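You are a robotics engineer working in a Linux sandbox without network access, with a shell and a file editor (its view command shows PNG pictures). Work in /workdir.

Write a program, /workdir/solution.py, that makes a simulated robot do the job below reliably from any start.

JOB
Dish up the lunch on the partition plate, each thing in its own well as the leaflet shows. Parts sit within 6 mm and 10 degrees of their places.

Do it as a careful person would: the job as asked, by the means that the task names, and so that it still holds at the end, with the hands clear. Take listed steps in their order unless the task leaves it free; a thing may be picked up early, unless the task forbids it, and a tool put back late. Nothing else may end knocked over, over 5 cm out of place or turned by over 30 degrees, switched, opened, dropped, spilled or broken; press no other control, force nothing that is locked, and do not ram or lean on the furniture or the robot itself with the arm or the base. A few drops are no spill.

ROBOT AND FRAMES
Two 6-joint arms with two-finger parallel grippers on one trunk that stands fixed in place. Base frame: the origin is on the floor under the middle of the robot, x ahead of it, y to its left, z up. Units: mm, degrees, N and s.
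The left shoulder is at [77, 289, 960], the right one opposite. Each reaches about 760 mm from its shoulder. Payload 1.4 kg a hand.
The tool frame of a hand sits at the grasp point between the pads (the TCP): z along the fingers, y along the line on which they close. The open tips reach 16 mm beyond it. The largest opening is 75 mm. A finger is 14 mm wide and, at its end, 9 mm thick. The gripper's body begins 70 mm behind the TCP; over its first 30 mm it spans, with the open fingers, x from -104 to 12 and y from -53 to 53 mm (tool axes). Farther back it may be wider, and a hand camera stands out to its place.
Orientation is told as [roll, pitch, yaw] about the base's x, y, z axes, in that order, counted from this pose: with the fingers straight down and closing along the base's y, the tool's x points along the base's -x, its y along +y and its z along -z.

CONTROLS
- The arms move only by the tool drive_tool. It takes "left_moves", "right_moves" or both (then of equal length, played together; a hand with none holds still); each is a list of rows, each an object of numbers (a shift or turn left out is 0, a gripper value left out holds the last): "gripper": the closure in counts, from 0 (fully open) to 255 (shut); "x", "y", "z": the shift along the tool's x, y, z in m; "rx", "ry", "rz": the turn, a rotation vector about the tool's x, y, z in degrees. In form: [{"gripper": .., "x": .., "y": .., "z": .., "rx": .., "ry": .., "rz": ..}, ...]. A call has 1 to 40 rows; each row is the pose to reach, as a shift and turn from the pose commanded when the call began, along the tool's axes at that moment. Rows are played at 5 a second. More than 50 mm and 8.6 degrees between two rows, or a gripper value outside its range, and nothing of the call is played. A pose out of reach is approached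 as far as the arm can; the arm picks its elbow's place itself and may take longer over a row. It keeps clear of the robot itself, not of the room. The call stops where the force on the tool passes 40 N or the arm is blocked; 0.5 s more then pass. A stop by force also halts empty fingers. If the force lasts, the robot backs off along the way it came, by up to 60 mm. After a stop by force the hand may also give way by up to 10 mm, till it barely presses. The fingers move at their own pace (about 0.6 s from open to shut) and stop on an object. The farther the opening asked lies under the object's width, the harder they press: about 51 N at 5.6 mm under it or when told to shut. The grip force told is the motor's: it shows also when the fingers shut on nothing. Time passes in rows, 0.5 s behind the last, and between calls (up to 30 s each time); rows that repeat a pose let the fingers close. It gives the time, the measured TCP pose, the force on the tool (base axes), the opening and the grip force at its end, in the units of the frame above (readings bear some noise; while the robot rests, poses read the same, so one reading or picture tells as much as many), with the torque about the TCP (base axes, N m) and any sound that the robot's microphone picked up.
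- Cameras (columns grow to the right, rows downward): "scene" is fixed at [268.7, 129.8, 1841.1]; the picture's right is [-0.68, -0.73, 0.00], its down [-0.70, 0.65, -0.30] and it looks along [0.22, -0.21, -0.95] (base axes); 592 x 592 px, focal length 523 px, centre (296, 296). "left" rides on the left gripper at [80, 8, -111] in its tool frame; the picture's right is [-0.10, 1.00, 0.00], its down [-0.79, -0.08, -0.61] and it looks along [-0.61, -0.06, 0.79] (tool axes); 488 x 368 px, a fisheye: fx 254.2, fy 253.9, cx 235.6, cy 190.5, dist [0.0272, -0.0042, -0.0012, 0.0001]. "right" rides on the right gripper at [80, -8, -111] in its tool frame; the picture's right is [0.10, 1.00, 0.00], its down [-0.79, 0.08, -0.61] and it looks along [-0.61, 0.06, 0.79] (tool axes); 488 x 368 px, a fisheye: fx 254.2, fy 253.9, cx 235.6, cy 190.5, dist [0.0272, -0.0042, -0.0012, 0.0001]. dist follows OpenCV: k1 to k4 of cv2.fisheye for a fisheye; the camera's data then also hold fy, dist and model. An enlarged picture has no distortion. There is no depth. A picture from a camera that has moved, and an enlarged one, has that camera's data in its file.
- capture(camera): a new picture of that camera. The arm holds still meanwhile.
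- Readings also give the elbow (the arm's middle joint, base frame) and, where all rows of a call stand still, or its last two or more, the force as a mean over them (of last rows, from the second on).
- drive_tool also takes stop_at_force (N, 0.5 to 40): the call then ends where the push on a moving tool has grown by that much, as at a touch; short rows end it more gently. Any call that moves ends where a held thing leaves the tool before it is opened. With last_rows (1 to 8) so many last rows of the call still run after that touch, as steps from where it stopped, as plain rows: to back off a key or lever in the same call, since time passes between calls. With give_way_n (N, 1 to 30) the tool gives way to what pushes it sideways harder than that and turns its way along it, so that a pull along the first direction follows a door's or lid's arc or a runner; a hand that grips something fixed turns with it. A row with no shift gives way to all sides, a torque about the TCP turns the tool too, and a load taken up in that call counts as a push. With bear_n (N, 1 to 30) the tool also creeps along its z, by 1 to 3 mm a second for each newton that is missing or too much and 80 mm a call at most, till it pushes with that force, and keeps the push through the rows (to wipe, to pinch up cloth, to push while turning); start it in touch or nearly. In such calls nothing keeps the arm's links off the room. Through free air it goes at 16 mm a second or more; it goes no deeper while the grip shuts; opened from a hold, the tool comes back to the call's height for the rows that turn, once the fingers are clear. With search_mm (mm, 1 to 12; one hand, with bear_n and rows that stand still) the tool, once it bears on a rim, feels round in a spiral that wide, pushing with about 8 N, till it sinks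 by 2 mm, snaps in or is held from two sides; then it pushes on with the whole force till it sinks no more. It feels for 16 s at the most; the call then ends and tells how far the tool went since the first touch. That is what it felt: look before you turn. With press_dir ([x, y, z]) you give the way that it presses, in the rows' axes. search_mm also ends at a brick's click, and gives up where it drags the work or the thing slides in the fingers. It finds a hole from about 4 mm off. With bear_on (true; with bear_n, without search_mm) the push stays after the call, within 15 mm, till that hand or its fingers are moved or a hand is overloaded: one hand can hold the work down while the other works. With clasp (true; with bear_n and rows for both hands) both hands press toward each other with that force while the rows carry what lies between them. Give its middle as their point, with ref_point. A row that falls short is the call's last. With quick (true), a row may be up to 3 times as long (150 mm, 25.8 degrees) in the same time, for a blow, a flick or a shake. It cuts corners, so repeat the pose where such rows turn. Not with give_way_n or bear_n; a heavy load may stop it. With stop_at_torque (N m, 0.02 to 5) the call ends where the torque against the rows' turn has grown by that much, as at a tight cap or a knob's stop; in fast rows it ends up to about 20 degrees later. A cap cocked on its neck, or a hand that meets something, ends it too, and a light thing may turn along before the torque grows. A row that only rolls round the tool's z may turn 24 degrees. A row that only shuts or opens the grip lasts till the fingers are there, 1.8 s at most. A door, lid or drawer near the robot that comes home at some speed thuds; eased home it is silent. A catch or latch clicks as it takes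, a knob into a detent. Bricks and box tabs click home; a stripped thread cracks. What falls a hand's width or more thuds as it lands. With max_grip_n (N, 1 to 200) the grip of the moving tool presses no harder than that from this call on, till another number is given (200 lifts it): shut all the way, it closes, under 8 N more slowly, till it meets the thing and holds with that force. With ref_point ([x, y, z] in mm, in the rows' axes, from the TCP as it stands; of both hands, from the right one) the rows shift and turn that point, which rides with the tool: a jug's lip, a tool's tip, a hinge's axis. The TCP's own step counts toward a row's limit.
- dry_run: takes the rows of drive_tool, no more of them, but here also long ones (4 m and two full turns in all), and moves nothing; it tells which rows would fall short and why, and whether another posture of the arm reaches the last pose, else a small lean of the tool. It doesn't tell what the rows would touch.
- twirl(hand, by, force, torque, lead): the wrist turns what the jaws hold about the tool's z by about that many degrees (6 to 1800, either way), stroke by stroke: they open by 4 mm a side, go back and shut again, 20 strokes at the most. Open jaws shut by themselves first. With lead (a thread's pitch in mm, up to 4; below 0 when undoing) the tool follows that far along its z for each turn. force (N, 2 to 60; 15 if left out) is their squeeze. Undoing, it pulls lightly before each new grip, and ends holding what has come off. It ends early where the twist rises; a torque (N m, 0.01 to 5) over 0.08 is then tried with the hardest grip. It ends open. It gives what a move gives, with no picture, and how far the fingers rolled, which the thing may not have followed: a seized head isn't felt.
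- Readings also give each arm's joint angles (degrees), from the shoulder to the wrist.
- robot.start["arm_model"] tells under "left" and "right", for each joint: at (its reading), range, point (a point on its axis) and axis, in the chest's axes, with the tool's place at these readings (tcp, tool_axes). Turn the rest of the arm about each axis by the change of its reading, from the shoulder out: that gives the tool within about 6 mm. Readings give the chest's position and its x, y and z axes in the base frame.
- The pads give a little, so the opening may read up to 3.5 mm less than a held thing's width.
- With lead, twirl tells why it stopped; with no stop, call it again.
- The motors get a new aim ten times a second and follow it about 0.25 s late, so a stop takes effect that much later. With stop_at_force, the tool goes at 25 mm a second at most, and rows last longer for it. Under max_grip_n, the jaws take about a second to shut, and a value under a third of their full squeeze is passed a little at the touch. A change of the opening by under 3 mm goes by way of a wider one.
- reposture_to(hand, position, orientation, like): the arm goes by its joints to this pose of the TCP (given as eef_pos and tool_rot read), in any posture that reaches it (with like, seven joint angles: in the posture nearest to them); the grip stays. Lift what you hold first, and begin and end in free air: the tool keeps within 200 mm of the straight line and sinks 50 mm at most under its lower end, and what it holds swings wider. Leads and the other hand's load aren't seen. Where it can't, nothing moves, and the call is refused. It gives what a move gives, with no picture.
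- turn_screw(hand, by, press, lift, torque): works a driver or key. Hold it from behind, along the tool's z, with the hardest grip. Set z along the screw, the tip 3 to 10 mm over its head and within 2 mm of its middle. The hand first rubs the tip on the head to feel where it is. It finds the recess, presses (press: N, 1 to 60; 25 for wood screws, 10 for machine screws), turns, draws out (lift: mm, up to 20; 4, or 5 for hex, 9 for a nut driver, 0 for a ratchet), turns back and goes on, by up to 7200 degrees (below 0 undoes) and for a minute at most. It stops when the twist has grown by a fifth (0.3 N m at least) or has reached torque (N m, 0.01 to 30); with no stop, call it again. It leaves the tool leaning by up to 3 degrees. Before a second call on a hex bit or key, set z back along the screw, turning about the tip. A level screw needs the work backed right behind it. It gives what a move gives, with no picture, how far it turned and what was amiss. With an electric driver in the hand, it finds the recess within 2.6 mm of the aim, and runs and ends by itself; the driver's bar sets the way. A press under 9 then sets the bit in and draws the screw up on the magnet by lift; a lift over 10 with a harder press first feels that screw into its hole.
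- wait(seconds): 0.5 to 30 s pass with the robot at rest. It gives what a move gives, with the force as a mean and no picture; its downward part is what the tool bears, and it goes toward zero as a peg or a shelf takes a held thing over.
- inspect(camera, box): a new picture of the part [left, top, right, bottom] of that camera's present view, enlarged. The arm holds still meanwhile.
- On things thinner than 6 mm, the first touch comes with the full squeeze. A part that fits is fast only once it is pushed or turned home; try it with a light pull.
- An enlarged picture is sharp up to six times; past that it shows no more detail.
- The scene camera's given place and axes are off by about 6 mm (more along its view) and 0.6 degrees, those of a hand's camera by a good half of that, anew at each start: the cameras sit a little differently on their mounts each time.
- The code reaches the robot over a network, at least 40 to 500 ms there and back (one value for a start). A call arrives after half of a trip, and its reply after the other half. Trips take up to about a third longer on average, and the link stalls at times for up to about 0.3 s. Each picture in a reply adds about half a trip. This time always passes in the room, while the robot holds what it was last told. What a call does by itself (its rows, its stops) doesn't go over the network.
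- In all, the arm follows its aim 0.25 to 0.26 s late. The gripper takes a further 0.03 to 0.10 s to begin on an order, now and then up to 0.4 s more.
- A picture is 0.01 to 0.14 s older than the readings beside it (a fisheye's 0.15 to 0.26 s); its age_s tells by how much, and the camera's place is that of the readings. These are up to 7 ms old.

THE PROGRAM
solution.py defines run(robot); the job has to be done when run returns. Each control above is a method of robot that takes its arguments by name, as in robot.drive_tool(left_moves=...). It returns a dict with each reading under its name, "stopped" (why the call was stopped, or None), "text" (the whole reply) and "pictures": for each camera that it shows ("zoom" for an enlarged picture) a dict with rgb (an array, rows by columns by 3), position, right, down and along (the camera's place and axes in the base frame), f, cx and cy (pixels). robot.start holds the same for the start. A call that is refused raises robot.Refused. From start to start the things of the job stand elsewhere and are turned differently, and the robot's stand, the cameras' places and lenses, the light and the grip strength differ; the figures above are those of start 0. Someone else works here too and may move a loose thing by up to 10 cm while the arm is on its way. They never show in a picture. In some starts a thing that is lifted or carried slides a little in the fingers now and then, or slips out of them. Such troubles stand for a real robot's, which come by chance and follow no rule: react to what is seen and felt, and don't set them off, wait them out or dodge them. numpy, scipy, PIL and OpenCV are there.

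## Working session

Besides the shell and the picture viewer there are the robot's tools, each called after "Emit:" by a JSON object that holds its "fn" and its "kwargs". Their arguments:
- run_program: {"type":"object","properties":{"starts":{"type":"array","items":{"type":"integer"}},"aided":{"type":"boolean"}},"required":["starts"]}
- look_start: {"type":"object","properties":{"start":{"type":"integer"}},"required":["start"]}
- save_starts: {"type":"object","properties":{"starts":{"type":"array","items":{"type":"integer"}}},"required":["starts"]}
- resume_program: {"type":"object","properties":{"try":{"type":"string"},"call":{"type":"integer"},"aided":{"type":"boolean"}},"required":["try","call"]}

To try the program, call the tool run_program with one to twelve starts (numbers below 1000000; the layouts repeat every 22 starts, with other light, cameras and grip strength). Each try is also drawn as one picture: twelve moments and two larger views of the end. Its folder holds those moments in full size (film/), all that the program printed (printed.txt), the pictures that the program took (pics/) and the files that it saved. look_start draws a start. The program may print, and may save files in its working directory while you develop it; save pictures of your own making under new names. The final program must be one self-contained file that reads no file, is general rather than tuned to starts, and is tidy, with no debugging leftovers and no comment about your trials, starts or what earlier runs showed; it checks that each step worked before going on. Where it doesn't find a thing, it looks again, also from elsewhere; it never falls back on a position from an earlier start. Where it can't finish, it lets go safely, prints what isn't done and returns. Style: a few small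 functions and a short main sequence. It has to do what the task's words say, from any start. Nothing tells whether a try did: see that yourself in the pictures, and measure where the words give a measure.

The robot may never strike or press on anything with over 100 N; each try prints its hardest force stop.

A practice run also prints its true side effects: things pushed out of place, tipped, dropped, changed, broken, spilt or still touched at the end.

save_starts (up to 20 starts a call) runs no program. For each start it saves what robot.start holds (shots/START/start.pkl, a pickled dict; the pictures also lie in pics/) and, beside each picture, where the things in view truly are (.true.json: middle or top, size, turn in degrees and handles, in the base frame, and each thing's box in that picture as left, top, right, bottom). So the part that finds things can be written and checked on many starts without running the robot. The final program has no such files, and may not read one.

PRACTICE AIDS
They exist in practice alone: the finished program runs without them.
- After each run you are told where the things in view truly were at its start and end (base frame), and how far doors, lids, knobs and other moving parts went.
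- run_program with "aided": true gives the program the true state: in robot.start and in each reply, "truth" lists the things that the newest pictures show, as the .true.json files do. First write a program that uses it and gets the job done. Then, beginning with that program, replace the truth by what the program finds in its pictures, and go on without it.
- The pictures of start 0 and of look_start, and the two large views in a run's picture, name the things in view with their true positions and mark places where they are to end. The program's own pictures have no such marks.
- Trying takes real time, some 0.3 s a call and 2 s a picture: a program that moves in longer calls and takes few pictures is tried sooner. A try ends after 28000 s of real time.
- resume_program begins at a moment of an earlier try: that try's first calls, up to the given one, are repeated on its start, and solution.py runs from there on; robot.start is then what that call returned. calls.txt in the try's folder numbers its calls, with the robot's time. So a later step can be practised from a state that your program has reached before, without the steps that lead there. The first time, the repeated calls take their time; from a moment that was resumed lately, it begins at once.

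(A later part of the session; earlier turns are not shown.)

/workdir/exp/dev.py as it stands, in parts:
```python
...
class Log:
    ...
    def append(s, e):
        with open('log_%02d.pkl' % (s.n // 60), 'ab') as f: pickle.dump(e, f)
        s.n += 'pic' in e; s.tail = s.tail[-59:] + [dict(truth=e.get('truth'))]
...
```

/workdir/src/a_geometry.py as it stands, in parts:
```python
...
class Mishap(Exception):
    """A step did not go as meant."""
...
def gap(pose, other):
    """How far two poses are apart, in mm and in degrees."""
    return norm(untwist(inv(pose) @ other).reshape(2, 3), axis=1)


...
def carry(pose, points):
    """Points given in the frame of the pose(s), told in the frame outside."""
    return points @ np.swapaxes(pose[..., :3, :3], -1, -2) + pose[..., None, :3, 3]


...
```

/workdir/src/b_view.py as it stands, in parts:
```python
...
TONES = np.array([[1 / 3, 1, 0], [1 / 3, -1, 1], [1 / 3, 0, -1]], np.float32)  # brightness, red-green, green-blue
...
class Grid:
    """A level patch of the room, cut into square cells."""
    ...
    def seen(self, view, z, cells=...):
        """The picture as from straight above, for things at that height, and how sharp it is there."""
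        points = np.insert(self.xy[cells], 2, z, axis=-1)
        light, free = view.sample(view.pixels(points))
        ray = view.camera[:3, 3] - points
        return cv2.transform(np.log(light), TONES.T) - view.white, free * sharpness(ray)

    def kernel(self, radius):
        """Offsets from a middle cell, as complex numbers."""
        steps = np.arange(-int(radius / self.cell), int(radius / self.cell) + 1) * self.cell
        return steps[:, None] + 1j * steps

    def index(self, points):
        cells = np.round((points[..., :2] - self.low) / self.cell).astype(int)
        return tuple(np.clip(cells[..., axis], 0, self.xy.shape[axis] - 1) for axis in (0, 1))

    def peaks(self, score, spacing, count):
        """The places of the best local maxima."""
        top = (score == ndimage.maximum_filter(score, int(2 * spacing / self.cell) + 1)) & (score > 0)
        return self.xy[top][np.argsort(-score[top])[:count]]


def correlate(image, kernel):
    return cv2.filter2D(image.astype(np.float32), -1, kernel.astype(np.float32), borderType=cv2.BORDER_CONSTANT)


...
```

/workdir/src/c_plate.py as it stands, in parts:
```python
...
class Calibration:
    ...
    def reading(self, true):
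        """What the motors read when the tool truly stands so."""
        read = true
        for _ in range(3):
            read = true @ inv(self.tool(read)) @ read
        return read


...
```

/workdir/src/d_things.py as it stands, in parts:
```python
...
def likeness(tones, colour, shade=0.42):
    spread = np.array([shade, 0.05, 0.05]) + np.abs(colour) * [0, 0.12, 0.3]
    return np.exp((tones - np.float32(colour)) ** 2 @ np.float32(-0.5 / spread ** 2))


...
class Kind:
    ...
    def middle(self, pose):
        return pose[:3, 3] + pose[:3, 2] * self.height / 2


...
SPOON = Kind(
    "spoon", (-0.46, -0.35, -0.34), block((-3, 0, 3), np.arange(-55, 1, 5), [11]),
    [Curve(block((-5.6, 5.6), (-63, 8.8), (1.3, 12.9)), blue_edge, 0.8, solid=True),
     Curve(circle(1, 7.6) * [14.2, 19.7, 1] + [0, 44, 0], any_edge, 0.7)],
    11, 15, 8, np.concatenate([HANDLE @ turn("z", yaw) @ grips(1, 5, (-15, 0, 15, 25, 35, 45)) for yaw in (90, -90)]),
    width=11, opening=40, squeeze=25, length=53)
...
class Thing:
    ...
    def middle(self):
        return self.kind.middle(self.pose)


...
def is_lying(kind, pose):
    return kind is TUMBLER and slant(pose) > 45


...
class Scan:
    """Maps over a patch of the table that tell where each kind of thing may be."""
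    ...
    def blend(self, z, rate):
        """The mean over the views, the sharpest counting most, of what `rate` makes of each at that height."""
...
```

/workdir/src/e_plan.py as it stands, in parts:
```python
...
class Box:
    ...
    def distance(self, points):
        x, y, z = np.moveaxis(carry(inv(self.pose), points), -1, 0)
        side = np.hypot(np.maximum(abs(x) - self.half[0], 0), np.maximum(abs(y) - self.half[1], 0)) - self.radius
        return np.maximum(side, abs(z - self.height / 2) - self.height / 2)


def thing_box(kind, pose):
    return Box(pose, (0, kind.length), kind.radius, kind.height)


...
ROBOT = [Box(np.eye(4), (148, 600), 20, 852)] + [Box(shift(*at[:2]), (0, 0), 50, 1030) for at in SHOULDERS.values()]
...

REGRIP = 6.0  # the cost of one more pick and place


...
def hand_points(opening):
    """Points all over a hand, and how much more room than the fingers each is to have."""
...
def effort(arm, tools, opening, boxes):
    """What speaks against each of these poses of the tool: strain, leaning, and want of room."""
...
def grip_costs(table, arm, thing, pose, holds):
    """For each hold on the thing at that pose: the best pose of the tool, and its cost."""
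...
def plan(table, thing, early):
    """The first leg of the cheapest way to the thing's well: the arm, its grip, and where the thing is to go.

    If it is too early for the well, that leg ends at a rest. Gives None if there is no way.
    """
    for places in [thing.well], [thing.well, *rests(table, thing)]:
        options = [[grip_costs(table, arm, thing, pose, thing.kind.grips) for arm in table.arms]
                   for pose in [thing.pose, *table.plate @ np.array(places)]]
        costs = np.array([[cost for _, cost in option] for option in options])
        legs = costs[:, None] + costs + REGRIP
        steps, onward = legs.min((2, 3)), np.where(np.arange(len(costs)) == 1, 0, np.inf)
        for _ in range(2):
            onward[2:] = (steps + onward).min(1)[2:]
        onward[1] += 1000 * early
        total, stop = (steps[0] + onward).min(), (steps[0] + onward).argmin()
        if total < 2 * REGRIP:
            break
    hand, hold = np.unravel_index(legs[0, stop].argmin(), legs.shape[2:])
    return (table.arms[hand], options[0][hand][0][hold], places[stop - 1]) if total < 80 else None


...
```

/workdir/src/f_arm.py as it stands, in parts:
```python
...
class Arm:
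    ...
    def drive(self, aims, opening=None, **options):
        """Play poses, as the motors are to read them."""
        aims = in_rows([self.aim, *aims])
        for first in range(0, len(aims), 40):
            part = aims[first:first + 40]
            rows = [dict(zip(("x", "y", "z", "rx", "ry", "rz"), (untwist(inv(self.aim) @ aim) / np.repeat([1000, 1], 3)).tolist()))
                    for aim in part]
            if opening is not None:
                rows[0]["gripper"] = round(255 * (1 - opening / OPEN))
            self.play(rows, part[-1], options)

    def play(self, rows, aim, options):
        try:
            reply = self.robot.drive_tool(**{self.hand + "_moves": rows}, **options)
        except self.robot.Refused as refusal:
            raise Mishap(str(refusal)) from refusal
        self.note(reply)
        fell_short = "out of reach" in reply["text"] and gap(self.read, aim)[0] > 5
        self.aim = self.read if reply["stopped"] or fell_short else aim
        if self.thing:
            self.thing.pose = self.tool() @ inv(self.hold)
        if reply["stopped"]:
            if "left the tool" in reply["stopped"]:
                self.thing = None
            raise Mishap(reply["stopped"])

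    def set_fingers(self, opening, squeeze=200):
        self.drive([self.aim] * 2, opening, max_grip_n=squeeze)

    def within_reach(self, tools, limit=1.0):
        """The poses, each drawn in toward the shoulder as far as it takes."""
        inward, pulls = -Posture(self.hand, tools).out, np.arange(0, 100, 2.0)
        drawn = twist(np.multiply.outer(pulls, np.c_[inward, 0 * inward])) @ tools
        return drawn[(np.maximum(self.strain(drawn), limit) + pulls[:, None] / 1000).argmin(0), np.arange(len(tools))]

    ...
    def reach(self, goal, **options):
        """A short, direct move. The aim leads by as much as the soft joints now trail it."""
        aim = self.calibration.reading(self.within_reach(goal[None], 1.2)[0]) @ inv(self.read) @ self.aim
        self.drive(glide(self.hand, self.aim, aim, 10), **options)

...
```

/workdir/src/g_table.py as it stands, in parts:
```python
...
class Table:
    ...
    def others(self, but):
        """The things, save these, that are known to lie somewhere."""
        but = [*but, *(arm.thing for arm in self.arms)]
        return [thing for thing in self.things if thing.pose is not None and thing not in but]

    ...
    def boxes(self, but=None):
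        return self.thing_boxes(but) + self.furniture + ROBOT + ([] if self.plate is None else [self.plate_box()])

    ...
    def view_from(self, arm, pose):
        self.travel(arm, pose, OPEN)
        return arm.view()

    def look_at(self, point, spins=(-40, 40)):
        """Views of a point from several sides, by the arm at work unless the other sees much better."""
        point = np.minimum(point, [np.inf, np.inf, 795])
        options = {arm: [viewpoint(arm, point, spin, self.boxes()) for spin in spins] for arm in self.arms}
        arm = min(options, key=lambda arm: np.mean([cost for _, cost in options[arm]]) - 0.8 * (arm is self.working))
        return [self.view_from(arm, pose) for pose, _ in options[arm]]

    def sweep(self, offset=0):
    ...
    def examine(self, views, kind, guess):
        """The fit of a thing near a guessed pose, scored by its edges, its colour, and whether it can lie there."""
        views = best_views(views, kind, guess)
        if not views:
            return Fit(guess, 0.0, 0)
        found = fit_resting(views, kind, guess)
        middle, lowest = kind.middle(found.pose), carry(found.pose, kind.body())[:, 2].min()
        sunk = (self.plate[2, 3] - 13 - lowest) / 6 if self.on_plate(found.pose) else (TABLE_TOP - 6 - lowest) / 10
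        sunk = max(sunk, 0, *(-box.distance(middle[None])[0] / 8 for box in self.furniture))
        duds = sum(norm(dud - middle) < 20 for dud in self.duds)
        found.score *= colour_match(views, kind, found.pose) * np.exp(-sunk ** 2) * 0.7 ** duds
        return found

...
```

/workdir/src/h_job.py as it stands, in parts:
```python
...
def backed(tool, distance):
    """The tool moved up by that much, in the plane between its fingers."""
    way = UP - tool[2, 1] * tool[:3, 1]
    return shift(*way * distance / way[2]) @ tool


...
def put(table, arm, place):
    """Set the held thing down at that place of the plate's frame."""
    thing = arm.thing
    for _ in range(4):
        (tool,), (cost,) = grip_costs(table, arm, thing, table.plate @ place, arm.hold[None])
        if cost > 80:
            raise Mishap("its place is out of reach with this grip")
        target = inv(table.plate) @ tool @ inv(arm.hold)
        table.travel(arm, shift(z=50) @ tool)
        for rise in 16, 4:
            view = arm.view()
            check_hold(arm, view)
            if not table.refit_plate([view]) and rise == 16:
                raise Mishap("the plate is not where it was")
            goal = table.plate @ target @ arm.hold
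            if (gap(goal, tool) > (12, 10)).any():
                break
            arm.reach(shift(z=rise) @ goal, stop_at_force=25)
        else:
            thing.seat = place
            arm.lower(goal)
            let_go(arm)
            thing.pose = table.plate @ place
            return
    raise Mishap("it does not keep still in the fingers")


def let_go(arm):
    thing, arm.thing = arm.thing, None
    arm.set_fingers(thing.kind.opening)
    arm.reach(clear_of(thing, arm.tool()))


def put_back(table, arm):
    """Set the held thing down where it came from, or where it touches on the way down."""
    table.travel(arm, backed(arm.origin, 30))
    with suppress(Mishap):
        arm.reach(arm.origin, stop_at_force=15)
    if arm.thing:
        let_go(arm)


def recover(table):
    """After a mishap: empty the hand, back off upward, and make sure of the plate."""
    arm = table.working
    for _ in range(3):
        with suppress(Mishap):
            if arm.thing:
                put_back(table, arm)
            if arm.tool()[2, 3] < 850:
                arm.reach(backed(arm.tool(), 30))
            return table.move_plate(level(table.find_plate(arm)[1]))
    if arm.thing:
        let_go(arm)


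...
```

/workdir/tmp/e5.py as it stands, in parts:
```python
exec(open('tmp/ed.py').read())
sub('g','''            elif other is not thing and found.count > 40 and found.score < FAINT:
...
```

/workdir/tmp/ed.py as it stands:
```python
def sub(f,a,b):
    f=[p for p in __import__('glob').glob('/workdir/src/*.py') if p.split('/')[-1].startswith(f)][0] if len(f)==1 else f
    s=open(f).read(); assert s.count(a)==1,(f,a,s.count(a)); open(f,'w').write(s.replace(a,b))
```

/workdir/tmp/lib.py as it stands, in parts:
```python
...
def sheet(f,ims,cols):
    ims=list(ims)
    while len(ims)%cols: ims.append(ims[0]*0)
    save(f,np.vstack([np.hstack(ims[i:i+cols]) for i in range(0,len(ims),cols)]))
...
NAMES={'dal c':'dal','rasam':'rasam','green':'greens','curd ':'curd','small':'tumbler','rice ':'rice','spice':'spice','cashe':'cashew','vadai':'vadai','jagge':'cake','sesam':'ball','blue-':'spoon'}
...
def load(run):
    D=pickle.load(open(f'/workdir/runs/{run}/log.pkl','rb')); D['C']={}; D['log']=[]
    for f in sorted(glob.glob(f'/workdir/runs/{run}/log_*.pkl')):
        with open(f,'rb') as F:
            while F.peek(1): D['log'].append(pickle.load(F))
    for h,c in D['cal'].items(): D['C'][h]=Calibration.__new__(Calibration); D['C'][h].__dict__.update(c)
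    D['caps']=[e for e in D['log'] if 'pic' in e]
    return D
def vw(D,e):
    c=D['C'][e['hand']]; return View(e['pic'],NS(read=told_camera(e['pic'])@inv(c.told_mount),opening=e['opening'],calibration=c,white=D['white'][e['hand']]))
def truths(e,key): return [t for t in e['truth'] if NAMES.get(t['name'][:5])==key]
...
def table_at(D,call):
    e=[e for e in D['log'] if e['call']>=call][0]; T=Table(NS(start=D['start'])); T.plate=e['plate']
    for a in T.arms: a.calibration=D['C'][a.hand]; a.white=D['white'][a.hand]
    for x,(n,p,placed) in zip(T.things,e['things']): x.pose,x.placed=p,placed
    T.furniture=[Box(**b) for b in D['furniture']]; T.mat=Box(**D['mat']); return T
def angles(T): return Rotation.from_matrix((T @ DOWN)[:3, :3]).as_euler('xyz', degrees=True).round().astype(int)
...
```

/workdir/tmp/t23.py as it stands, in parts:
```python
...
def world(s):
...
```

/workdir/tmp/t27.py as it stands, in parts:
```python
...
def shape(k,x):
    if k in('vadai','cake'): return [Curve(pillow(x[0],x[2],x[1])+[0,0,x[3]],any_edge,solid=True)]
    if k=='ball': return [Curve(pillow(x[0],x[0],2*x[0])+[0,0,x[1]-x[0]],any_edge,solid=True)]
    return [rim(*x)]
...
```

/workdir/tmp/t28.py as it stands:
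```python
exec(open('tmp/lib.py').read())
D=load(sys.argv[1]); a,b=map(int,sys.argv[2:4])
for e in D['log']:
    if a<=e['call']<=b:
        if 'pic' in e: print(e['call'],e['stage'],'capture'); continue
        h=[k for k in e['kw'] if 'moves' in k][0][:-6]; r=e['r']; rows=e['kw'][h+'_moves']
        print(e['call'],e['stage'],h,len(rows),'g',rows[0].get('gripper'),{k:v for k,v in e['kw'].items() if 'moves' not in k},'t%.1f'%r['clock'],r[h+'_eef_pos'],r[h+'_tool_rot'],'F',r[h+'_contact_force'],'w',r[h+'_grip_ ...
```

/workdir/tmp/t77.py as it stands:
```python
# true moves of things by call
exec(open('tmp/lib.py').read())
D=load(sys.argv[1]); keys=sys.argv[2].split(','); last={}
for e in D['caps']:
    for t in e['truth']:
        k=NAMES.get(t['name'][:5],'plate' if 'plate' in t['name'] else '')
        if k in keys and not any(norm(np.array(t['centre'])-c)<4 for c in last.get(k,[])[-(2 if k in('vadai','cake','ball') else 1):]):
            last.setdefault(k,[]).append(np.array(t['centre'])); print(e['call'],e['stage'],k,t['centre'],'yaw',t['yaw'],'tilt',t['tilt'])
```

View /workdir/tmp/o.png

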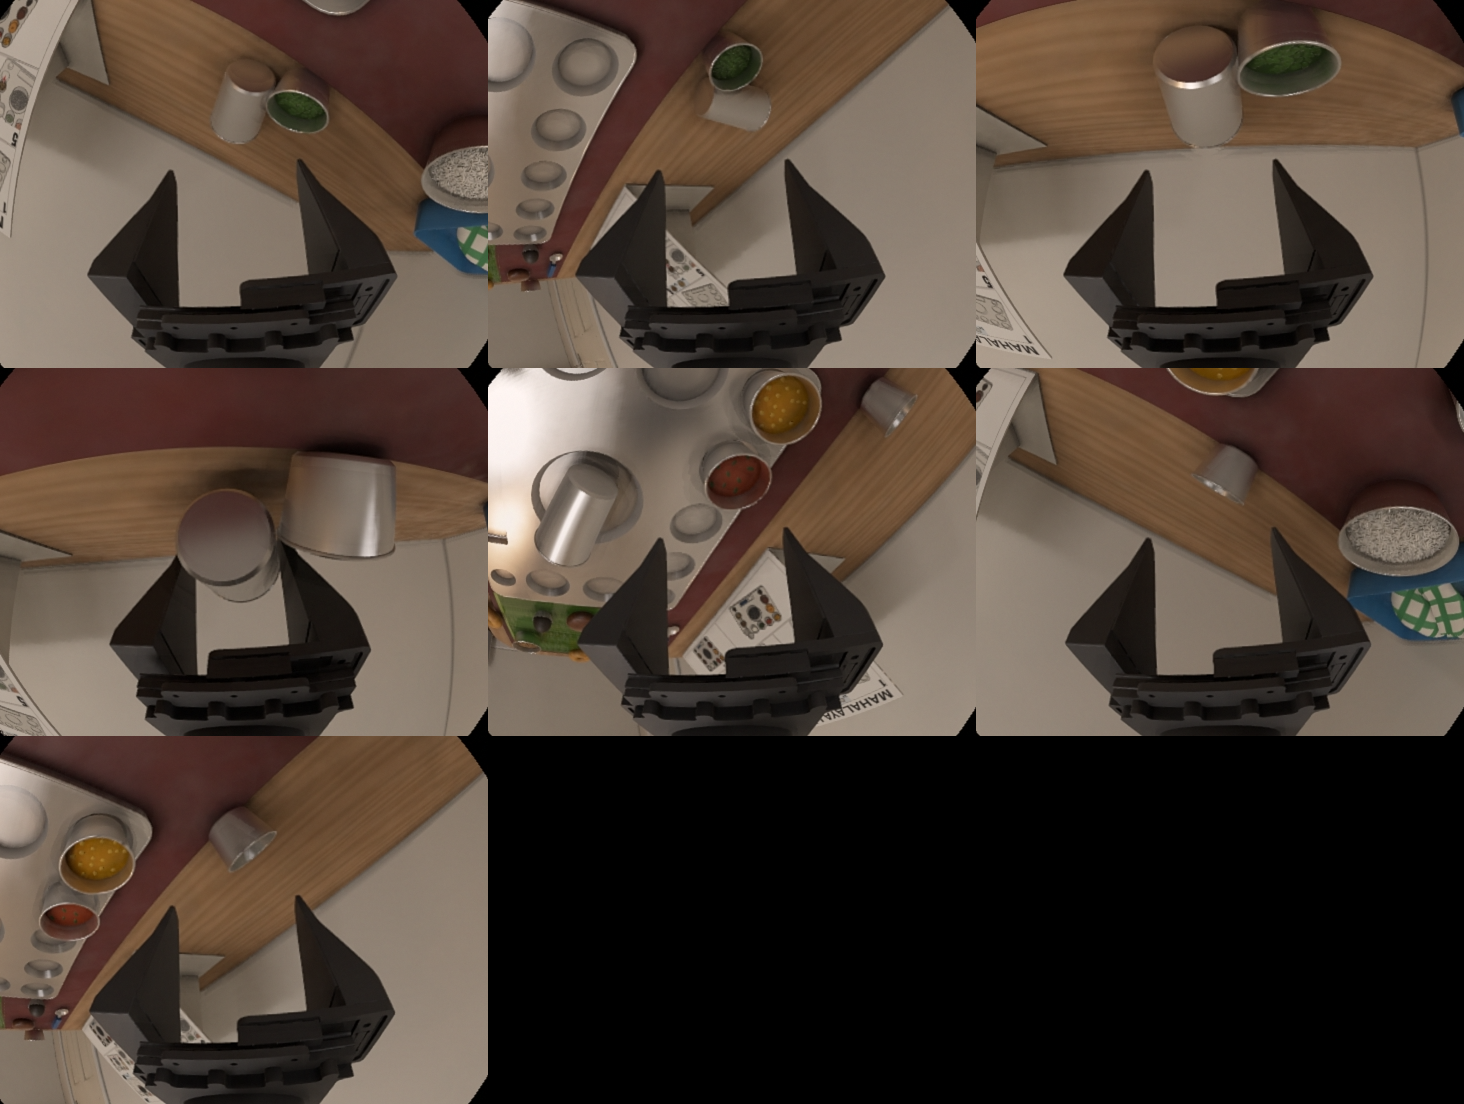

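```bash
cd /workdir; export OMP_NUM_THREADS=1; cat tmp/t23.py; cat > tmp/t80.py <<'E'
exec(open('tmp/lib.py').read())
D=load('017_start3'); T=table_at(D,84); th=T.things[4]
arm,tool,place=plan(T,th,True)
pts,room=hand_points(th.kind.opening)
for o in T.others([th]):
    d=thing_box(o.kind,o.pose).distance(carry(tool,pts))
    if d.min()<25: print(o.kind.name,o.middle(),d.min(),pts[d.argmin()])
print(tool[:3,3],angles(tool),inv(th.pose)@tool[:,3])
for a in T.arms[:1]:
    tools,c=grip_costs(T,a,th,th.pose,th.kind.grips)
    for t,cc in zip(tools,c): print(round(cc,1),t[:3,3],angles(t),(inv(th.pose)@t)[:3,3])
g=T.things[2]
tools,c=grip_costs(T,T.arms[0],g,g.pose,g.kind.grips)
for t,cc in zip(tools,c): print(round(cc,1),t[:3,3],angles(t))
E
python3 tmp/t80.py
```

```text
# planner feasibility on true layouts
exec(open('tmp/lib.py').read())
import os
from types import SimpleNamespace as NS
KN={'dal':DAL,'rasam':RASAM,'greens':GREENS,'curd':CURD,'tumbler':TUMBLER,'rice':RICE,'spice':SPICE,'cashew':CASHEW,'vadai':VADAI,'cake':CAKE,'ball':BALL,'spoon':SPOON}
def angles(T): return Rotation.from_matrix((T @ DOWN)[:3, :3]).as_euler('xyz', degrees=True).round().astype(int)
def world(s):
    st=pickle.load(open(f'shots/{s}/start.pkl','rb')); T=Table(NS(start=st)); TR={}
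    for c in ['scene','left','right']:
        for t in json.load(open(f'shots/{s}/pics/000_{c}.true.json'))['things']: TR[(t['name'],tuple(t['centre']))]=t
    TR=list(TR.values()); T.plate=true_plate(TR); px,py=T.plate[:2,3]
    if s in(1,9): px,py=390,(70 if s==1 else -30)
    mat=np.array([px+20,py]); T.furniture=[slab(740),Box(shift(px+60,py+450+140),(190,120),20,798),Box(shift(px+235,py-220,740)@turn('y',15)@shift(60,0,-30),(40,200),20,360)]
    for t in TR:
        if 'plate' in t['name']: continue
        k=KN[NAMES[t['name'][:5]]]; x=[x for x in T.things if x.kind is k and x.pose is None][0]; c=np.array(t['centre'])
        if t['tilt']>60: R=turn('z',t['yaw']+(90 if abs(wrap(t['yaw']+90))<90 else -90) if s else -43+43)@turn('y',86)
        elif t['tilt']:
            d=(c[:2]-mat)/[175,430]; R=turn('z',(0 if d[0]>0 else 180) if abs(d[0])>abs(d[1]) else (90 if d[1]>0 else -90))@turn('y',t['tilt'])
        else: R=turn('z',t['yaw']+90)
        x.pose=shift(*c)@R@shift(z=-k.height/2)
    return T
if __name__=='__main__':
  for s in map(int,sys.argv[1:]):
    T=world(s); out=[]; t0=time.time()
    todo=[(x,True) for x in T.things if is_lying(x.kind,x.pose)]+[(x,False) for x in T.things[:int(os.environ.get('N',15))]]
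    for x,early in todo:
        o=x.kind.name[:5]
        for leg in range(4):
            try: arm,tool,place=plan(T,x,early)
            except Mishap as m: o+=' FAIL'; break
            hold=inv(x.pose)@tool; B=T.boxes(but=x); c0=effort(arm,tool[None],x.kind.opening,B)[0]
            (t2,),(c,)=grip_costs(T,arm,x,T.plate@place,(squared(hold) if x.kind is SPOON else hold)[None])
            if c0+c>7 or place is not x.well or leg or x.kind is TUMBLER: o+=f" {arm.hand[0]}{angles(tool)}{c0:.0f}>{angles(t2)}{c:.0f}"+(f" y{bearing(place[:3,2]):.0f}" if slant(place)>45 else '')
            x.pose=T.plate@place
            if place is x.well or early: break
        if not early: x.pose=T.plate@x.well; x.placed=True
        if len(o)>5: out.append(o)
    print(s,'%.0fs'%(time.time()-t0),'\n    '.join(out))
greens cup [662.17 280.3  756.76] -4.116359113576564 [ 7.  44.5  2. ]
[700.42 238.7  768.43] [  2 -47  12] [-4.86  0.01 34.17  1.  ]
2145.0 [738.9  247.84 774.01] [  13  -48 -178] [-5.87  0.28 74.1 ]
2347.4 [739.47 247.92 771.61] [ 19 -62 175] [-3.42  0.18 74.39]
2562.8 [738.53 247.58 774.23] [ 70 -70 121] [-6.13  0.12 73.71]
2643.3 [739.36 247.67 771.63] [ 99 -71  91] [-3.46 -0.04 74.23]
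2573.7 [739.47 247.92 771.61] [-19  62  -5] [-3.42  0.18 74.39]
2474.1 [739.2  247.91 773.32] [-15  52   0] [-5.15  0.27 74.33]
2354.5 [738.5  247.72 774.58] [-12  43   4] [-6.48  0.27 73.75]
2222.9 [737.56 247.36 775.34] [-11  33   6] [-7.36  0.14 72.85]
1635.9 [727.43 246.83 782.27] [  20  -17 -175] [-15.35   2.06  63.71]
1877.9 [729.01 246.12 775.34] [  11  -33 -174] [-8.33  0.87 64.29]
2104.0 [728.56 246.06 775.53] [-10  28   7] [-8.57  0.93 63.87]
2030.2 [728.1  246.   775.59] [-10  23   8] [-8.68  0.97 63.41]
1954.0 [727.61 245.93 775.52] [-9 18  9] [-8.66  1.01 62.92]
1873.9 [726.93 246.78 782.07] [-19  12   6] [-15.2    2.12  63.19]
1286.9 [699.97 243.35 792.19] [ 101   -1 -128] [-28.3    5.09  37.49]
1309.6 [701.3  244.67 798.34] [  82   10 -147] [-34.2    6.19  39.77]
1313.2 [703.29 245.61 796.81] [  89    7 -167] [-32.42   6.63  41.73]
1488.4 [705.82 240.93 775.32] [   9  -13 -170] [-11.01   1.08  40.68]
1799.0 [707.72 241.21 775.34] [  11  -33 -174] [-10.83   0.92  42.58]
1796.0 [705.82 240.93 775.32] [-9 13 10] [-11.01   1.08  40.68]
1486.0 [703.58 241.52 781.65] [-19  -7  13] [-17.52   2.28  39.37]
1207.1 [701.66 240.95 782.32] [-21 -25  20] [-18.42   2.18  37.46]
120.5 [700.67 241.43 787.74] [-35 -32  30] [-23.88   2.97  37.23]
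16.8 [700.42 238.7  768.43] [  2 -47  12] [-4.86  0.01 34.17]
273.2 [679.52 235.7  781.91] [-23 -35  24] [-20.61   2.08  14.81]
83.2 [679.31 233.02 775.79] [ 16 -46   3] [-14.67  -0.6   13.31]
77.2 [679.15 232.32 781.76] [ 32 -47  -9] [-20.66  -1.13  13.68]
48.0 [673.29 229.04 782.15] [ 30 -45  -7] [-21.82  -2.99   7.32]
48.1 [672.82 229.03 781.76] [ 32 -47  -9] [-21.48  -2.9    6.82]
69.5 [672.37 229.04 781.34] [ 34 -50 -12] [-21.11  -2.79   6.34]
232.2 [672.31 227.78 786.61] [ 49 -47 -23] [-26.41  -3.91   6.6 ]
459.2 [672.88 225.08 796.43] [ 78 -27 -40] [-36.22  -6.48   7.67]
1072.4 [661.86 279.93 775.25] [   0   25 -130]
1115.9 [662.05 280.45 775.11] [  0  12 130]
1203.0 [662.17 280.3  774.21] [  0   0 140]
1309.6 [662.29 280.23 775.01] [  0 -10 150]
1177.9 [661.77 280.3  775.3 ] [  0 -20   0]
1110.4 [661.69 280.3  775.25] [  0 -25   0]
1045.8 [661.68 280.3  775.07] [  0 -30   0]
8.3 [661.81 280.43 774.76] [  0 -35 -20]
5.2 [662.08 280.33 774.32] [  0 -40 -20]
4.5 [662.17 280.3  774.21] [  0 -45 -20]
5.3 [662.17 280.3  774.21] [  0 -50 -20]
```

```bash
cd /workdir; export OMP_NUM_THREADS=1; cat > tmp/t81.py <<'E'
# clearance of planned grips on true layouts
__name__='x'
exec(open('tmp/t23.py').read())
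for s in map(int,sys.argv[1:]):
    T=world(s); out=[]; t0=time.time()
    todo=[(x,True) for x in T.things if is_lying(x.kind,x.pose)]+[(x,False) for x in T.things]
    for x,early in todo:
        if x.pose is None: out.append(x.kind.name+' unseen'); continue
        for leg in range(4):
            r=plan(T,x,early)
            if not r: out.append(x.kind.name+' FAIL'); break
            arm,tool,place=r; pts,room=hand_points(x.kind.opening)
            d=[((thing_box(o.kind,o.pose).distance(carry(tool,pts))-room/2).min(),o.kind.name[:5]+('*' if o.placed else '')) for o in T.others([x])]
            c0=effort(arm,tool[None],x.kind.opening,T.boxes(but=x))[0]
            if min(d)[0]<4 or c0>7: out.append(f"{x.kind.name[:5]}{leg} {min(d)[0]:.1f} {min(d)[1]} c{c0:.0f}")
            x.pose=T.plate@place
            if place is x.well or early: break
        if not early: x.pose=T.plate@x.well; x.placed=True
    print(s,'%.0fs'%(time.time()-t0),' | '.join(out),flush=True)
E
(python3 tmp/t81.py 0 1 2 3 4 5 6 7 8 9 > tmp/o1.txt 2>&1 &  python3 tmp/t81.py 10 11 12 13 14 15 16 17 18 19 > tmp/o2.txt 2>&1; wait); cat tmp/o1.txt tmp/o2.txt
```

```text
0 8s tumbl0 2.2 green c16
1 3s 
2 7s 
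3 8s tumbl0 -3.0 green c11
4 6s 
5 8s 
6 8s 
7 3s 
8 3s 
9 5s 
10 9s 
11 5s 
12 4s 
13 3s 
14 4s 
15 4s 
16 3s 
17 3s 
18 9s 
19 7s 
```

```bash
cd /workdir; export OMP_NUM_THREADS=1; grep -n "spoon\|!!" runs/017_start3/printed.txt | cut -c1-200 | tail -14; python3 tmp/t77.py 017_start3 spoon,plate | head; grep -n "curd" runs/017_start0/printed.txt | cut -c1-200; python3 tmp/t77.py 017_start0 curd,plate
```

```text
17:    spoon 1.15 [ 605.7 -234.5  755.5] t0 err [ 0.   1.9 -1.5] t0
123:[611 1475s] located spoon 1.15 [ 605.  -235.7  754.8] t1 err [2.2 1.3 0.4] t0
125:spoon: it is not where it was
126:[626 1520s] located spoon 1.15 [ 602.7 -163.4  755.5] t1 err [-0.9  0.4 -1.5] t0
132:spoon: stopped in row 1 (right hand): the force on the tool passed its limit at 40 N (the readings are from after the stop); the commanded pose is now the measured one
133:[652 1574s] located spoon 0.97 [330.1  76.1 763.8] t0 err [0.2 0.7 0.5] t0 off [-0.8 -3.3  0. ] OK
167:FINAL spoon [-0.9 -4.  -0.5] tilt 0 yaw 0 
3 /survey plate [443.0, 76.0, 757.0] yaw -90.0 tilt 0
3 /survey spoon [608.0, -235.0, 757.0] yaw -90.0 tilt 0
41 /survey/sweep plate [783.0, -158.0, 873.0] yaw -86.0 tilt 0
43 /survey/sweep plate [443.0, 76.0, 757.0] yaw -90.0 tilt 0
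43 /survey/sweep plate [783.0, -158.0, 873.0] yaw -86.0 tilt 0
45 /survey/sweep plate [443.0, 76.0, 757.0] yaw -90.0 tilt 0
45 /survey/sweep plate [783.0, -158.0, 873.0] yaw -86.0 tilt 0
47 /survey/sweep plate [443.0, 76.0, 757.0] yaw -90.0 tilt 0
85 /pick/aim plate [783.0, -158.0, 873.0] yaw -86.0 tilt 0
92 /pick plate [443.0, 76.0, 757.0] yaw -90.0 tilt 0
7:    curd cup 1.02 [433.6 362.9 766.8] t0 err [ 4.   2.  -2.2] t0
47:[209 599s] located curd cup 0.97 [487.7 288.7 768.4] t0 err [ 5.5  2.7 -0.2] t0
51:curd cup: stopped in row 14 (left hand): the held thing left the tool; the commanded pose is now the measured one
52:[232 654s] located curd cup 0.98 [488.3 259.9 768.7] t0 err [ 2.9  3.2 -0.3] t0
56:curd cup: stopped in row 12 (left hand): the held thing left the tool; the commanded pose is now the measured one
57:[260 714s] located curd cup 0.98 [487.9 211.2 768.9] t0 err [ 2.2  1.2 -0. ] t0
60:curd cup: stopped in row 1 (right hand): the arm was blocked; the commanded pose is now the measured one
61:[276 763s] located curd cup 0.96 [487.5 209.5 768.5] t0 err [ 0.5  3.1 -0.5] t0
67:[302 822s] located curd cup 1.05 [ 643.9 -100.2  772. ] t0 err [ 1.4 -1.   0.1] t0 off [ 1.1 -1.  -0. ] OK
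155:FINAL curd cup [-0.3  0.  -0.2] tilt 0  
3 /survey plate [543.0, -30.0, 757.0] yaw -90.0 tilt 0
3 /survey curd [434.0, 361.0, 769.0] yaw -113.0 tilt 0
201 /locate curd [488.0, 286.0, 769.0] yaw -112.0 tilt 0
218 /pick curd [488.0, 286.0, 792.0] yaw -112.0 tilt 0
222 /recover curd [488.0, 257.0, 769.0] yaw -125.0 tilt 0
244 /pick curd [486.0, 257.0, 792.0] yaw -125.0 tilt 0
249 /recover curd [488.0, 209.0, 769.0] yaw -124.0 tilt 0
289 /pick curd [487.0, 207.0, 788.0] yaw -124.0 tilt 1
292 /put curd [638.0, -104.0, 825.0] yaw -124.0 tilt 1
294 /put curd [643.0, -103.0, 790.0] yaw -124.0 tilt 0
300 /locate curd [642.0, -102.0, 773.0] yaw -124.0 tilt 0
```

```bash
cd /workdir; export OMP_NUM_THREADS=1; python3 tmp/t28.py 017_start3 628 648 | cut -c1-200; sed -n 126,133p runs/017_start3/printed.txt | cut -c1-200; echo; python3 tmp/t28.py 017_start0 210 222 | cut -c1-200;  python3 tmp/t28.py 017_start0 260 270 | cut -c1-200; sed -n 47,62p runs/017_start0/printed.txt | cut -c1-160
```

```text
628 /pick/aim capture
629 /pick right 2 g 119 {'max_grip_n': 200} t1526.9 [599.7, -187.8, 797.6] [4.1, -35.4, 54.4] F [-0.6, 0.1, 0.4] w 40.2 0.1 
630 /pick right 2 g None {} t1527.9 [600.3, -187.4, 789.5] [4.1, -35.4, 54.5] F [0.1, 0.0, 0.0] w 40.2 0.1 
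631 /pick right 1 g None {} t1528.8 [601.0, -187.5, 787.2] [3.6, -35.3, 54.4] F [-2.4, -0.4, 0.5] w 40.2 0.0 
632 /pick right 1 g None {} t1529.6 [600.7, -188.3, 789.0] [4.0, -35.4, 54.1] F [-0.7, 0.5, 0.1] w 40.2 0.0 
633 /pick right 3 g None {'stop_at_force': 25} t1531.0 [601.0, -188.3, 775.3] [4.1, -35.3, 54.1] F [-0.3, 1.0, 0.7] w 40.2 0.1 
634 /pick right 2 g None {'stop_at_force': 25} t1532.0 [600.6, -188.2, 767.4] [4.2, -35.2, 54.4] F [-1.4, 0.1, 1.6] w 40.2 0.0 
635 /pick right 2 g 255 {'max_grip_n': 25} t1534.3 [601.5, -188.0, 766.4] [3.6, -35.3, 54.8] F [0.5, 0.3, 0.4] w 11.1 25.2 
636 /pick right 4 g None {} t1535.8 [600.9, -187.5, 789.5] [3.7, -35.3, 54.7] F [1.2, -0.6, -0.8] w 11.1 25.2 
637 /pick capture
638 /put right 40 g None {} t1544.9 [329.4, 47.5, 853.6] [4.6, -34.8, 84.2] F [-0.2, -0.1, 0.4] w 11.1 24.7 
639 /put right 4 g None {} t1546.4 [329.7, 47.9, 832.8] [4.6, -34.7, 84.2] F [0.6, -0.1, 0.0] w 11.1 25.2 
640 /put capture
641 /put right 6 g None {'stop_at_force': 25} t1548.8 [330.2, 48.7, 798.6] [4.6, -34.6, 84.6] F [0.2, 0.0, -0.8] w 11.1 25.1 
642 /put capture
643 /put right 3 g None {'stop_at_force': 25} t1550.3 [328.6, 47.7, 785.0] [4.3, -34.2, 84.8] F [0.1, -1.5, 0.7] w 11.1 25.3 
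644 /put right 1 g None {'stop_at_force': 25} t1551.1 [330.4, 48.3, 779.9] [4.5, -33.9, 84.2] F [-1.1, -0.1, 0.0] w 11.1 25.2 
645 /put/let_go right 2 g 119 {'max_grip_n': 200} t1552.3 [326.6, 50.9, 783.1] [6.6, -34.5, 82.6] F [0.3, -0.9, -0.7] w 25.0 0.0 stopped in row 1 (right hand): the force on the tool passed its limit 
646 /recover right 5 g None {} t1553.9 [328.4, 49.7, 811.1] [6.6, -34.3, 82.5] F [-0.9, 0.2, -0.8] w 25.0 0.1 
647 /recover right 30 g 0 {} t1560.6 [380.8, -62.0, 929.8] [1.0, -8.8, 6.3] F [-0.9, -0.4, -0.9] w 74.8 0.0 
648 /recover capture
[626 1520s] located spoon 1.15 [ 602.7 -163.4  755.5] t1 err [-0.9  0.4 -1.5] t0
[626 1520s]   plan right [ 599.9 -185.8  768.8] [ -0.6 -35.1  60.1] well
[628 1526s]   aim [ 0.3 -1.3 -1.8]
[637 1536s]   hold 1.03 11.1 [-12.4   0.1  21.7] 1.15 [ 611.7 -167.   777.5] t1 err [ 0.1  1.7 -2.5] t0
[640 1546s]   hold 0.80 11.1 [-12.3  -0.   22.5] 1.15 [330.2  75.4 822.6] t0 err [0.2 1.6 2.6] t1
[642 1549s]   hold 0.75 11.1 [-12.7   0.1  22. ] 1.15 [330.8  76.  789.6] t0 err [0.8 2.3 3.6] t1
spoon: stopped in row 1 (right hand): the force on the tool passed its limit at 40 N (the readings are from after the stop); the commanded pose is now the measured one
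[652 1574s] located spoon 0.97 [330.1  76.1 763.8] t0 err [0.2 0.7 0.5] t0 off [-0.8 -3.3  0. ] OK

210 /pick/aim left 31 g 0 {} t607.0 [486.6, 288.3, 819.7] [0.3, -2.1, -37.0] F [-0.1, -0.1, -0.2] w 73.1 0.1 
211 /pick/aim capture
212 /pick left 2 g 7 {'max_grip_n': 200} t608.4 [486.5, 288.3, 819.6] [0.3, -2.1, -37.0] F [-0.4, -0.7, -0.1] w 73.1 0.2 
213 /pick left 2 g None {} t609.5 [486.5, 285.9, 813.9] [0.3, -2.1, -37.3] F [0.9, 0.5, 0.1] w 73.1 0.2 
214 /pick left 4 g None {'stop_at_force': 25} t611.3 [486.5, 285.6, 789.6] [0.3, -2.1, -37.3] F [1.3, -0.7, 0.1] w 73.1 0.0 
215 /pick left 1 g None {'stop_at_force': 25} t612.2 [485.9, 286.8, 785.3] [0.2, -2.0, -36.8] F [-2.3, 0.4, 0.2] w 73.1 0.0 
216 /pick left 2 g 255 {'max_grip_n': 25} t614.1 [486.3, 286.6, 784.3] [0.2, -1.7, -36.9] F [0.3, 0.7, 0.0] w 55.4 23.5 
217 /pick left 4 g None {} t615.6 [485.8, 287.0, 808.2] [0.1, -1.6, -36.8] F [0.4, -0.9, -1.0] w 55.4 22.8 
218 /pick capture
219 /put left 31 g None {} t619.4 [481.1, 207.8, 822.9] [0.5, -1.8, -60.7] F [1.1, -0.5, -0.3] w 21.6 0.0 stopped in row 14 (left hand): the held thing left the tool; the comma
220 /recover left 5 g None {} t621.2 [482.2, 207.7, 852.3] [0.4, -1.7, -60.5] F [0.5, 0.0, 0.0] w 0.2 12.1 
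221 /recover left 19 g 0 {} t625.8 [378.8, 53.8, 931.4] [-2.2, -11.3, -6.7] F [-0.2, -0.1, -1.0] w 75.0 0.1 
222 /recover capture
260 /locate capture
261 /pick/aim left 22 g None {} t719.4 [250.5, 393.2, 957.5] [-0.5, -2.0, 3.2] F [0.9, -0.3, -0.2] w 74.7 0.1 
262 /pick/aim right 40 g 0 {} t728.4 [497.4, 168.7, 886.5] [1.0, -57.5, 42.7] F [-0.2, -1.9, -0.3] w 74.8 0.1 
263 /pick/aim right 11 g 0 {} t731.3 [469.7, 241.0, 868.1] [2.4, -61.2, 45.1] F [-0.2, 0.8, 1.3] w 74.8 0.1 
264 /pick/aim capture
265 /pick right 2 g 7 {'max_grip_n': 200} t732.7 [469.6, 241.0, 867.9] [2.4, -61.2, 45.1] F [-0.5, 0.8, 0.9] w 74.8 0.0 
266 /pick right 2 g None {} t733.8 [467.6, 241.9, 860.3] [3.1, -61.4, 44.5] F [0.4, 0.8, -0.3] w 74.8 0.0 
267 /pick right 1 g None {} t735.2 [467.2, 241.7, 859.8] [3.0, -61.3, 44.6] F [0.7, 0.6, 0.1] w 74.8 0.1 stopped in row 1 (right hand): the arm was blocked; the commanded pose
268 /recover right 5 g None {} t737.4 [467.5, 241.7, 887.3] [3.0, -61.3, 44.5] F [0.4, 0.5, -0.1] w 74.8 0.0 stopped in row 5 (right hand): the arm was blocked; the commanded pose
269 /recover right 5 g None {} t739.7 [468.2, 241.8, 915.5] [3.0, -61.4, 44.5] F [0.8, 0.5, 1.1] w 74.8 0.0 stopped in row 5 (right hand): the arm was blocked; the commanded pose
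270 /recover right 23 g 0 {} t745.1 [376.4, -27.8, 944.1] [4.2, -20.2, 6.7] F [0.8, 0.2, 0.0] w 74.8 0.1 
[209 599s] located curd cup 0.97 [487.7 288.7 768.4] t0 err [ 5.5  2.7 -0.2] t0
[209 599s]   plan left [487.7 288.7 785.8] [ -0.   0. -40.] rest [-100.   95.    0.] 0
[211 607s]   aim [-0.3 -1.3  0.1]
[218 616s]   hold 0.99 55.4 [-0.7  0.7 16.1] 0.97 [487.3 288.  792.7] t0 err [5.  2.  1.1] t0
curd cup: stopped in row 14 (left hand): the held thing left the tool; the commanded pose is now the measured one
[232 654s] located curd cup 0.98 [488.3 259.9 768.7] t0 err [ 2.9  3.2 -0.3] t0
[232 654s]   plan left [488.3 259.9 786.1] [ -0.  -0. -90.] rest [-100.   95.    0.] 0
[236 665s]   aim [-0.7 -1.5  0.3]
[245 675s]   hold 0.87 55.8 [-0.1  0.4 17.8] 0.98 [486.3 259.6 792.2] t0 err [2.9 2.9 0.2] t0
curd cup: stopped in row 12 (left hand): the held thing left the tool; the commanded pose is now the measured one
[260 714s] located curd cup 0.98 [487.9 211.2 768.9] t0 err [ 2.2  1.2 -0. ] t0
[260 714s]   plan right [487.9 211.2 786.3] [  0. -50.  50.] well
[264 731s]   aim [-2.4  1.   0.9]
curd cup: stopped in row 1 (right hand): the arm was blocked; the commanded pose is now the measured one
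[276 763s] located curd cup 0.96 [487.5 209.5 768.5] t0 err [ 0.5  3.1 -0.5] t0
[276 763s]   plan right [487.5 209.5 786. ] [  0. -50.  50.] well
```

```bash
cd /workdir; export OMP_NUM_THREADS=1; cp -r src tmp/src_v3; cat > tmp/p2.py <<'E'
exec(open('tmp/ed.py').read())
# shortfall
sub('f','''        """Play poses, as the motors are to read them."""
''','''        """Play poses, as the motors are to read them, as far as they are in reach."""
''')
sub('f','''            self.play(rows, part[-1], options)
''','''            self.play(rows, part[-1], options)
            if self.aim is not part[-1]:
                break
''')
sub('f','''        fell_short = "out of reach" in reply["text"] and gap(self.read, aim)[0] > 5
''','''        fell_short = "out of reach" in reply["text"] and gap(self.read, aim).max() > 5
''')
sub('f','''        aim = self.calibration.reading(self.within_reach(goal[None], 1.2)[0]) @ inv(self.read) @ self.aim
''','''        if norm((goal - self.tool())[:2, 3]) > 60:
            raise Mishap("the hand has not got there")
        aim = self.calibration.reading(self.within_reach(goal[None], 1.2)[0]) @ inv(self.read) @ self.aim
''')
sub('g','''        return [self.view_from(arm, pose) for pose, _ in options[arm]]
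''','''        return [self.view_from(arm, pose) for pose, cost in options[arm] if cost < TOO_COSTLY]
''')
sub('e','''REGRIP = 6.0  # the cost of one more pick and place
''','''REGRIP, TOO_COSTLY = 6.0, 80.0  # the cost of one more pick and place, and of what is not to be tried
''')
sub('e','if total < 80 else','if total < TOO_COSTLY else')
sub('h','if cost > 80:','if cost > TOO_COSTLY:')
sub('h','''    arm.set_fingers(thing.kind.opening)
    arm.reach(clear_of''','''    arm.set_fingers(22 if thing.kind is SPOON else thing.kind.opening)  # its slot is narrow
    arm.reach(clear_of''')
sub('h','''    """After a mishap: empty the hand, back off upward, and make sure of the plate."""''','''    """After a mishap: back off upward, empty the hand, and make sure of the plate."""''')
sub('h','''            if arm.thing:
                put_back(table, arm)
            if arm.tool()[2, 3] < 850:
                arm.reach(backed(arm.tool(), 30))
''','''            if arm.tool()[2, 3] < 880:
                arm.reach(backed(arm.tool(), 30))
            if arm.thing:
                put_back(table, arm)
''')
sub('g','''        sunk = max(sunk, 0, *(-box.distance(middle[None])[0] / 8 for box in self.furniture))
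''','''        sunk = max(sunk, 0, *(-box.distance(middle[None])[0] / 8 for box in self.furniture),
                   *((kind.radius / 2 - box.distance(middle[None])[0]) / 8 for box in ROBOT))
''')
E
python3 tmp/p2.py; python3 - <<'E'
exec(open('/workdir/tmp/lib.py').read())
import os
for s in range(20):
    TR=[]
    for c in ['scene','left','right']: TR+=json.load(open(f'shots/{s}/pics/000_{c}.true.json'))['things']
    P=[t for t in TR if t['name']=='partition plate'][0]; X=[t for t in TR if NAMES.get(t['name'][:5])]
    print(s,P['centre'],min((t['centre'][0],t['name']) for t in X),max(t['centre'][0] for t in X),min(t['centre'][1] for t in X),max(t['centre'][1] for t in X))
E
ls runs | tr '\n' ' '; du -sh runs; df -h /workdir | tail -1
```

```text
0 [543.0, -30.0, 757.0] (392.0, 'vadai') 784.0 -483.0 367.0
1 [395.0, 43.0, 757.0] (237.0, 'curd cup') 591.0 -335.0 459.0
2 [440.0, 20.0, 757.0] (273.0, 'vadai') 684.0 -408.0 388.0
3 [443.0, 76.0, 757.0] (274.0, 'vadai') 705.0 -369.0 457.0
4 [490.0, 70.0, 757.0] (319.0, 'sesame ball') 738.0 -375.0 446.0
5 [390.0, 120.0, 757.0] (216.0, 'sesame ball') 643.0 -269.0 525.0
6 [390.0, 20.0, 757.0] (219.0, 'rasam cup') 653.0 -427.0 419.0
7 [390.0, 70.0, 757.0] (210.0, 'sesame ball') 567.0 -374.0 439.0
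8 [390.0, 20.0, 757.0] (238.0, 'rasam cup') 565.0 -427.0 422.0
9 [402.0, -88.0, 757.0] (222.0, 'sesame ball') 649.0 -474.0 334.0
10 [490.0, 70.0, 757.0] (321.0, 'vadai') 730.0 -374.0 469.0
11 [390.0, 70.0, 757.0] (228.0, 'vadai') 635.0 -373.0 438.0
12 [390.0, 20.0, 757.0] (225.0, 'vadai') 630.0 -433.0 414.0
13 [390.0, -30.0, 757.0] (250.0, 'vadai') 622.0 -459.0 349.0
14 [491.0, -30.0, 757.0] (358.0, 'sesame ball') 717.0 -472.0 363.0
15 [390.0, 70.0, 757.0] (220.0, 'rasam cup') 523.0 -372.0 471.0
16 [440.0, -30.0, 757.0] (269.0, 'sesame ball') 668.0 -482.0 378.0
17 [490.0, -30.0, 757.0] (314.0, 'sesame ball') 739.0 -485.0 366.0
18 [440.0, 120.0, 757.0] (259.0, 'sesame ball') 684.0 -318.0 475.0
19 [390.0, 20.0, 757.0] (221.0, 'curd cup') 659.0 -437.0 425.0
002_start1 003_start16 004_start16 005_start10 005_start13 006_start16 006_start8 007_start13 008_start0 008_start11 008_start2 008_start6 008_start7 008_start9 009_start0 010_start0 011_start8 012_start8 013_start1 013_start10 013_start2 013_start8 014_start0 014_start11 014_start12 014_start13 014_start14 014_start15 014_start3 014_start4 014_start5 014_start6 014_start7 014_start9 015_start0 015_start11 015_start4 015_start6 015_start7 015_start9 017_start0 017_start12 017_start13 017_start14 017_start3 017_start5 3.0G	runs
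/dev/vda        252G  5.0G   77G   7% /
```

```bash
cd /workdir; export OMP_NUM_THREADS=1; cat > tmp/t82.py <<'E'
exec(open('tmp/lib.py').read())
def stripes(scan,z,eps,steel):
    g=scan.grid; tot=np.zeros(g.xy.shape[:2],complex); W=np.zeros(g.xy.shape[:2])
    for v in scan.views:
        tone,sharp=g.seen(v,z); free=cv2.erode((sharp>0).astype(np.uint8),np.ones((3,3)))
        sl=np.gradient(tone[...,0],axis=0)+1j*np.gradient(tone[...,0],axis=1)
        e=free*sl**2/(abs(sl)**2+eps**2)
        if steel: e=e*likeness(tone,(0,0.02,0.02),2)**0.5
        k=abs(g.kernel(30))<=29; k=k/k.sum(); sh=correlate(free,k)
        s=(correlate(e.real,k)+1j*correlate(e.imag,k))/np.maximum(sh,0.6); w=(sharp*(sh>0.7))**2
        tot+=s*w; W+=w
    return tot/(W+0.005)
ims=[]
for run,a,b in [('017_start5',107,139),('017_start5',37,68),('017_start3',37,68),('017_start3',185,217),('017_start0',37,68),('015_start6',37,68)]:
    D=load(run); E=[e for e in D['caps'] if a<=e['call']<=b and 'sweep' in e['stage']]; V=[vw(D,e) for e in E]; P=E[-1]['plate']
    g=Grid(P[:2,3]-[230,400],P[:2,3]+[340,400]); sc=Scan(V,g)
    t=[t for e in E for t in truths(e,'tumbler')][-1]; z=t['centre'][2]+5
    o=np.stack([sc.blend(z,lambda tone,free,c=c:(np.exp((tone+0)@inv(TONES))[...,c],free)) for c in range(3)],-1)*170
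    s=stripes(sc,z,0.03,True); m=abs(s); i=g.index(np.array(t['centre']))
    print(run,t['centre'],t['yaw'],'at true %.2f dir %.0f'%(m[i[0]-3:i[0]+4,i[1]-3:i[1]+4].max(),np.degrees(np.angle(s[i]))/2),[(tuple(p.astype(int).tolist()),round(m[g.index(p)],2)) for p in g.peaks(m,40,5)])
    ims+=[o[::-1,::-1][:189,:266],np.repeat(m[::-1,::-1,None],3,2)[:189,:266]*400]
sheet('tmp/o.png',[cv2.resize(np.clip(i,0,255).astype(np.uint8),None,fx=1.4,fy=1.4) for i in ims],4)
E
python3 tmp/t82.py
```

```text
017_start5 [368.0, 128.0, 779.0] -29.0 at true 0.28 dir -18 [((167, 472), np.float64(0.35)), ((167, -133), np.float64(0.34)), ((545, 508), np.float64(0.34)), ((167, 103), np.float64(0.33)), ((167, -28), np.float64(0.33))]
017_start5 [643.0, 303.0, 765.0] -69.0 at true 0.41 dir 88 [((651, 302), np.float64(0.41)), ((567, 509), np.float64(0.34)), ((612, 53), np.float64(0.34)), ((273, 101), np.float64(0.34)), ((552, 413), np.float64(0.34))]
017_start3 [705.0, 242.0, 766.0] -79.0 at true 0.36 dir -77 [((327, 62), np.float64(0.4)), ((609, 404), np.float64(0.38)), ((708, 242), np.float64(0.36)), ((669, -57), np.float64(0.33)), ((723, -303), np.float64(0.31))]
017_start3 [424.0, 75.0, 780.0] 165.0 at true 0.25 dir -13 [((325, 77), np.float64(0.39)), ((595, 401), np.float64(0.34)), ((220, -66), np.float64(0.33)), ((652, -57), np.float64(0.3)), ((451, 74), np.float64(0.29))]
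017_start0 [784.0, 233.0, 766.0] -43.0 at true 0.25 dir -85 [((424, -23), np.float64(0.49)), ((838, -365), np.float64(0.36)), ((778, -125), np.float64(0.35)), ((835, -308), np.float64(0.34)), ((844, -164), np.float64(0.33))]
015_start6 [653.0, 77.0, 766.0] -87.0 at true 0.37 dir 88 [((166, 389), np.float64(0.42)), ((655, 77), np.float64(0.37)), ((166, 53), np.float64(0.36)), ((625, -96), np.float64(0.35)), ((271, 32), np.float64(0.32))]
```

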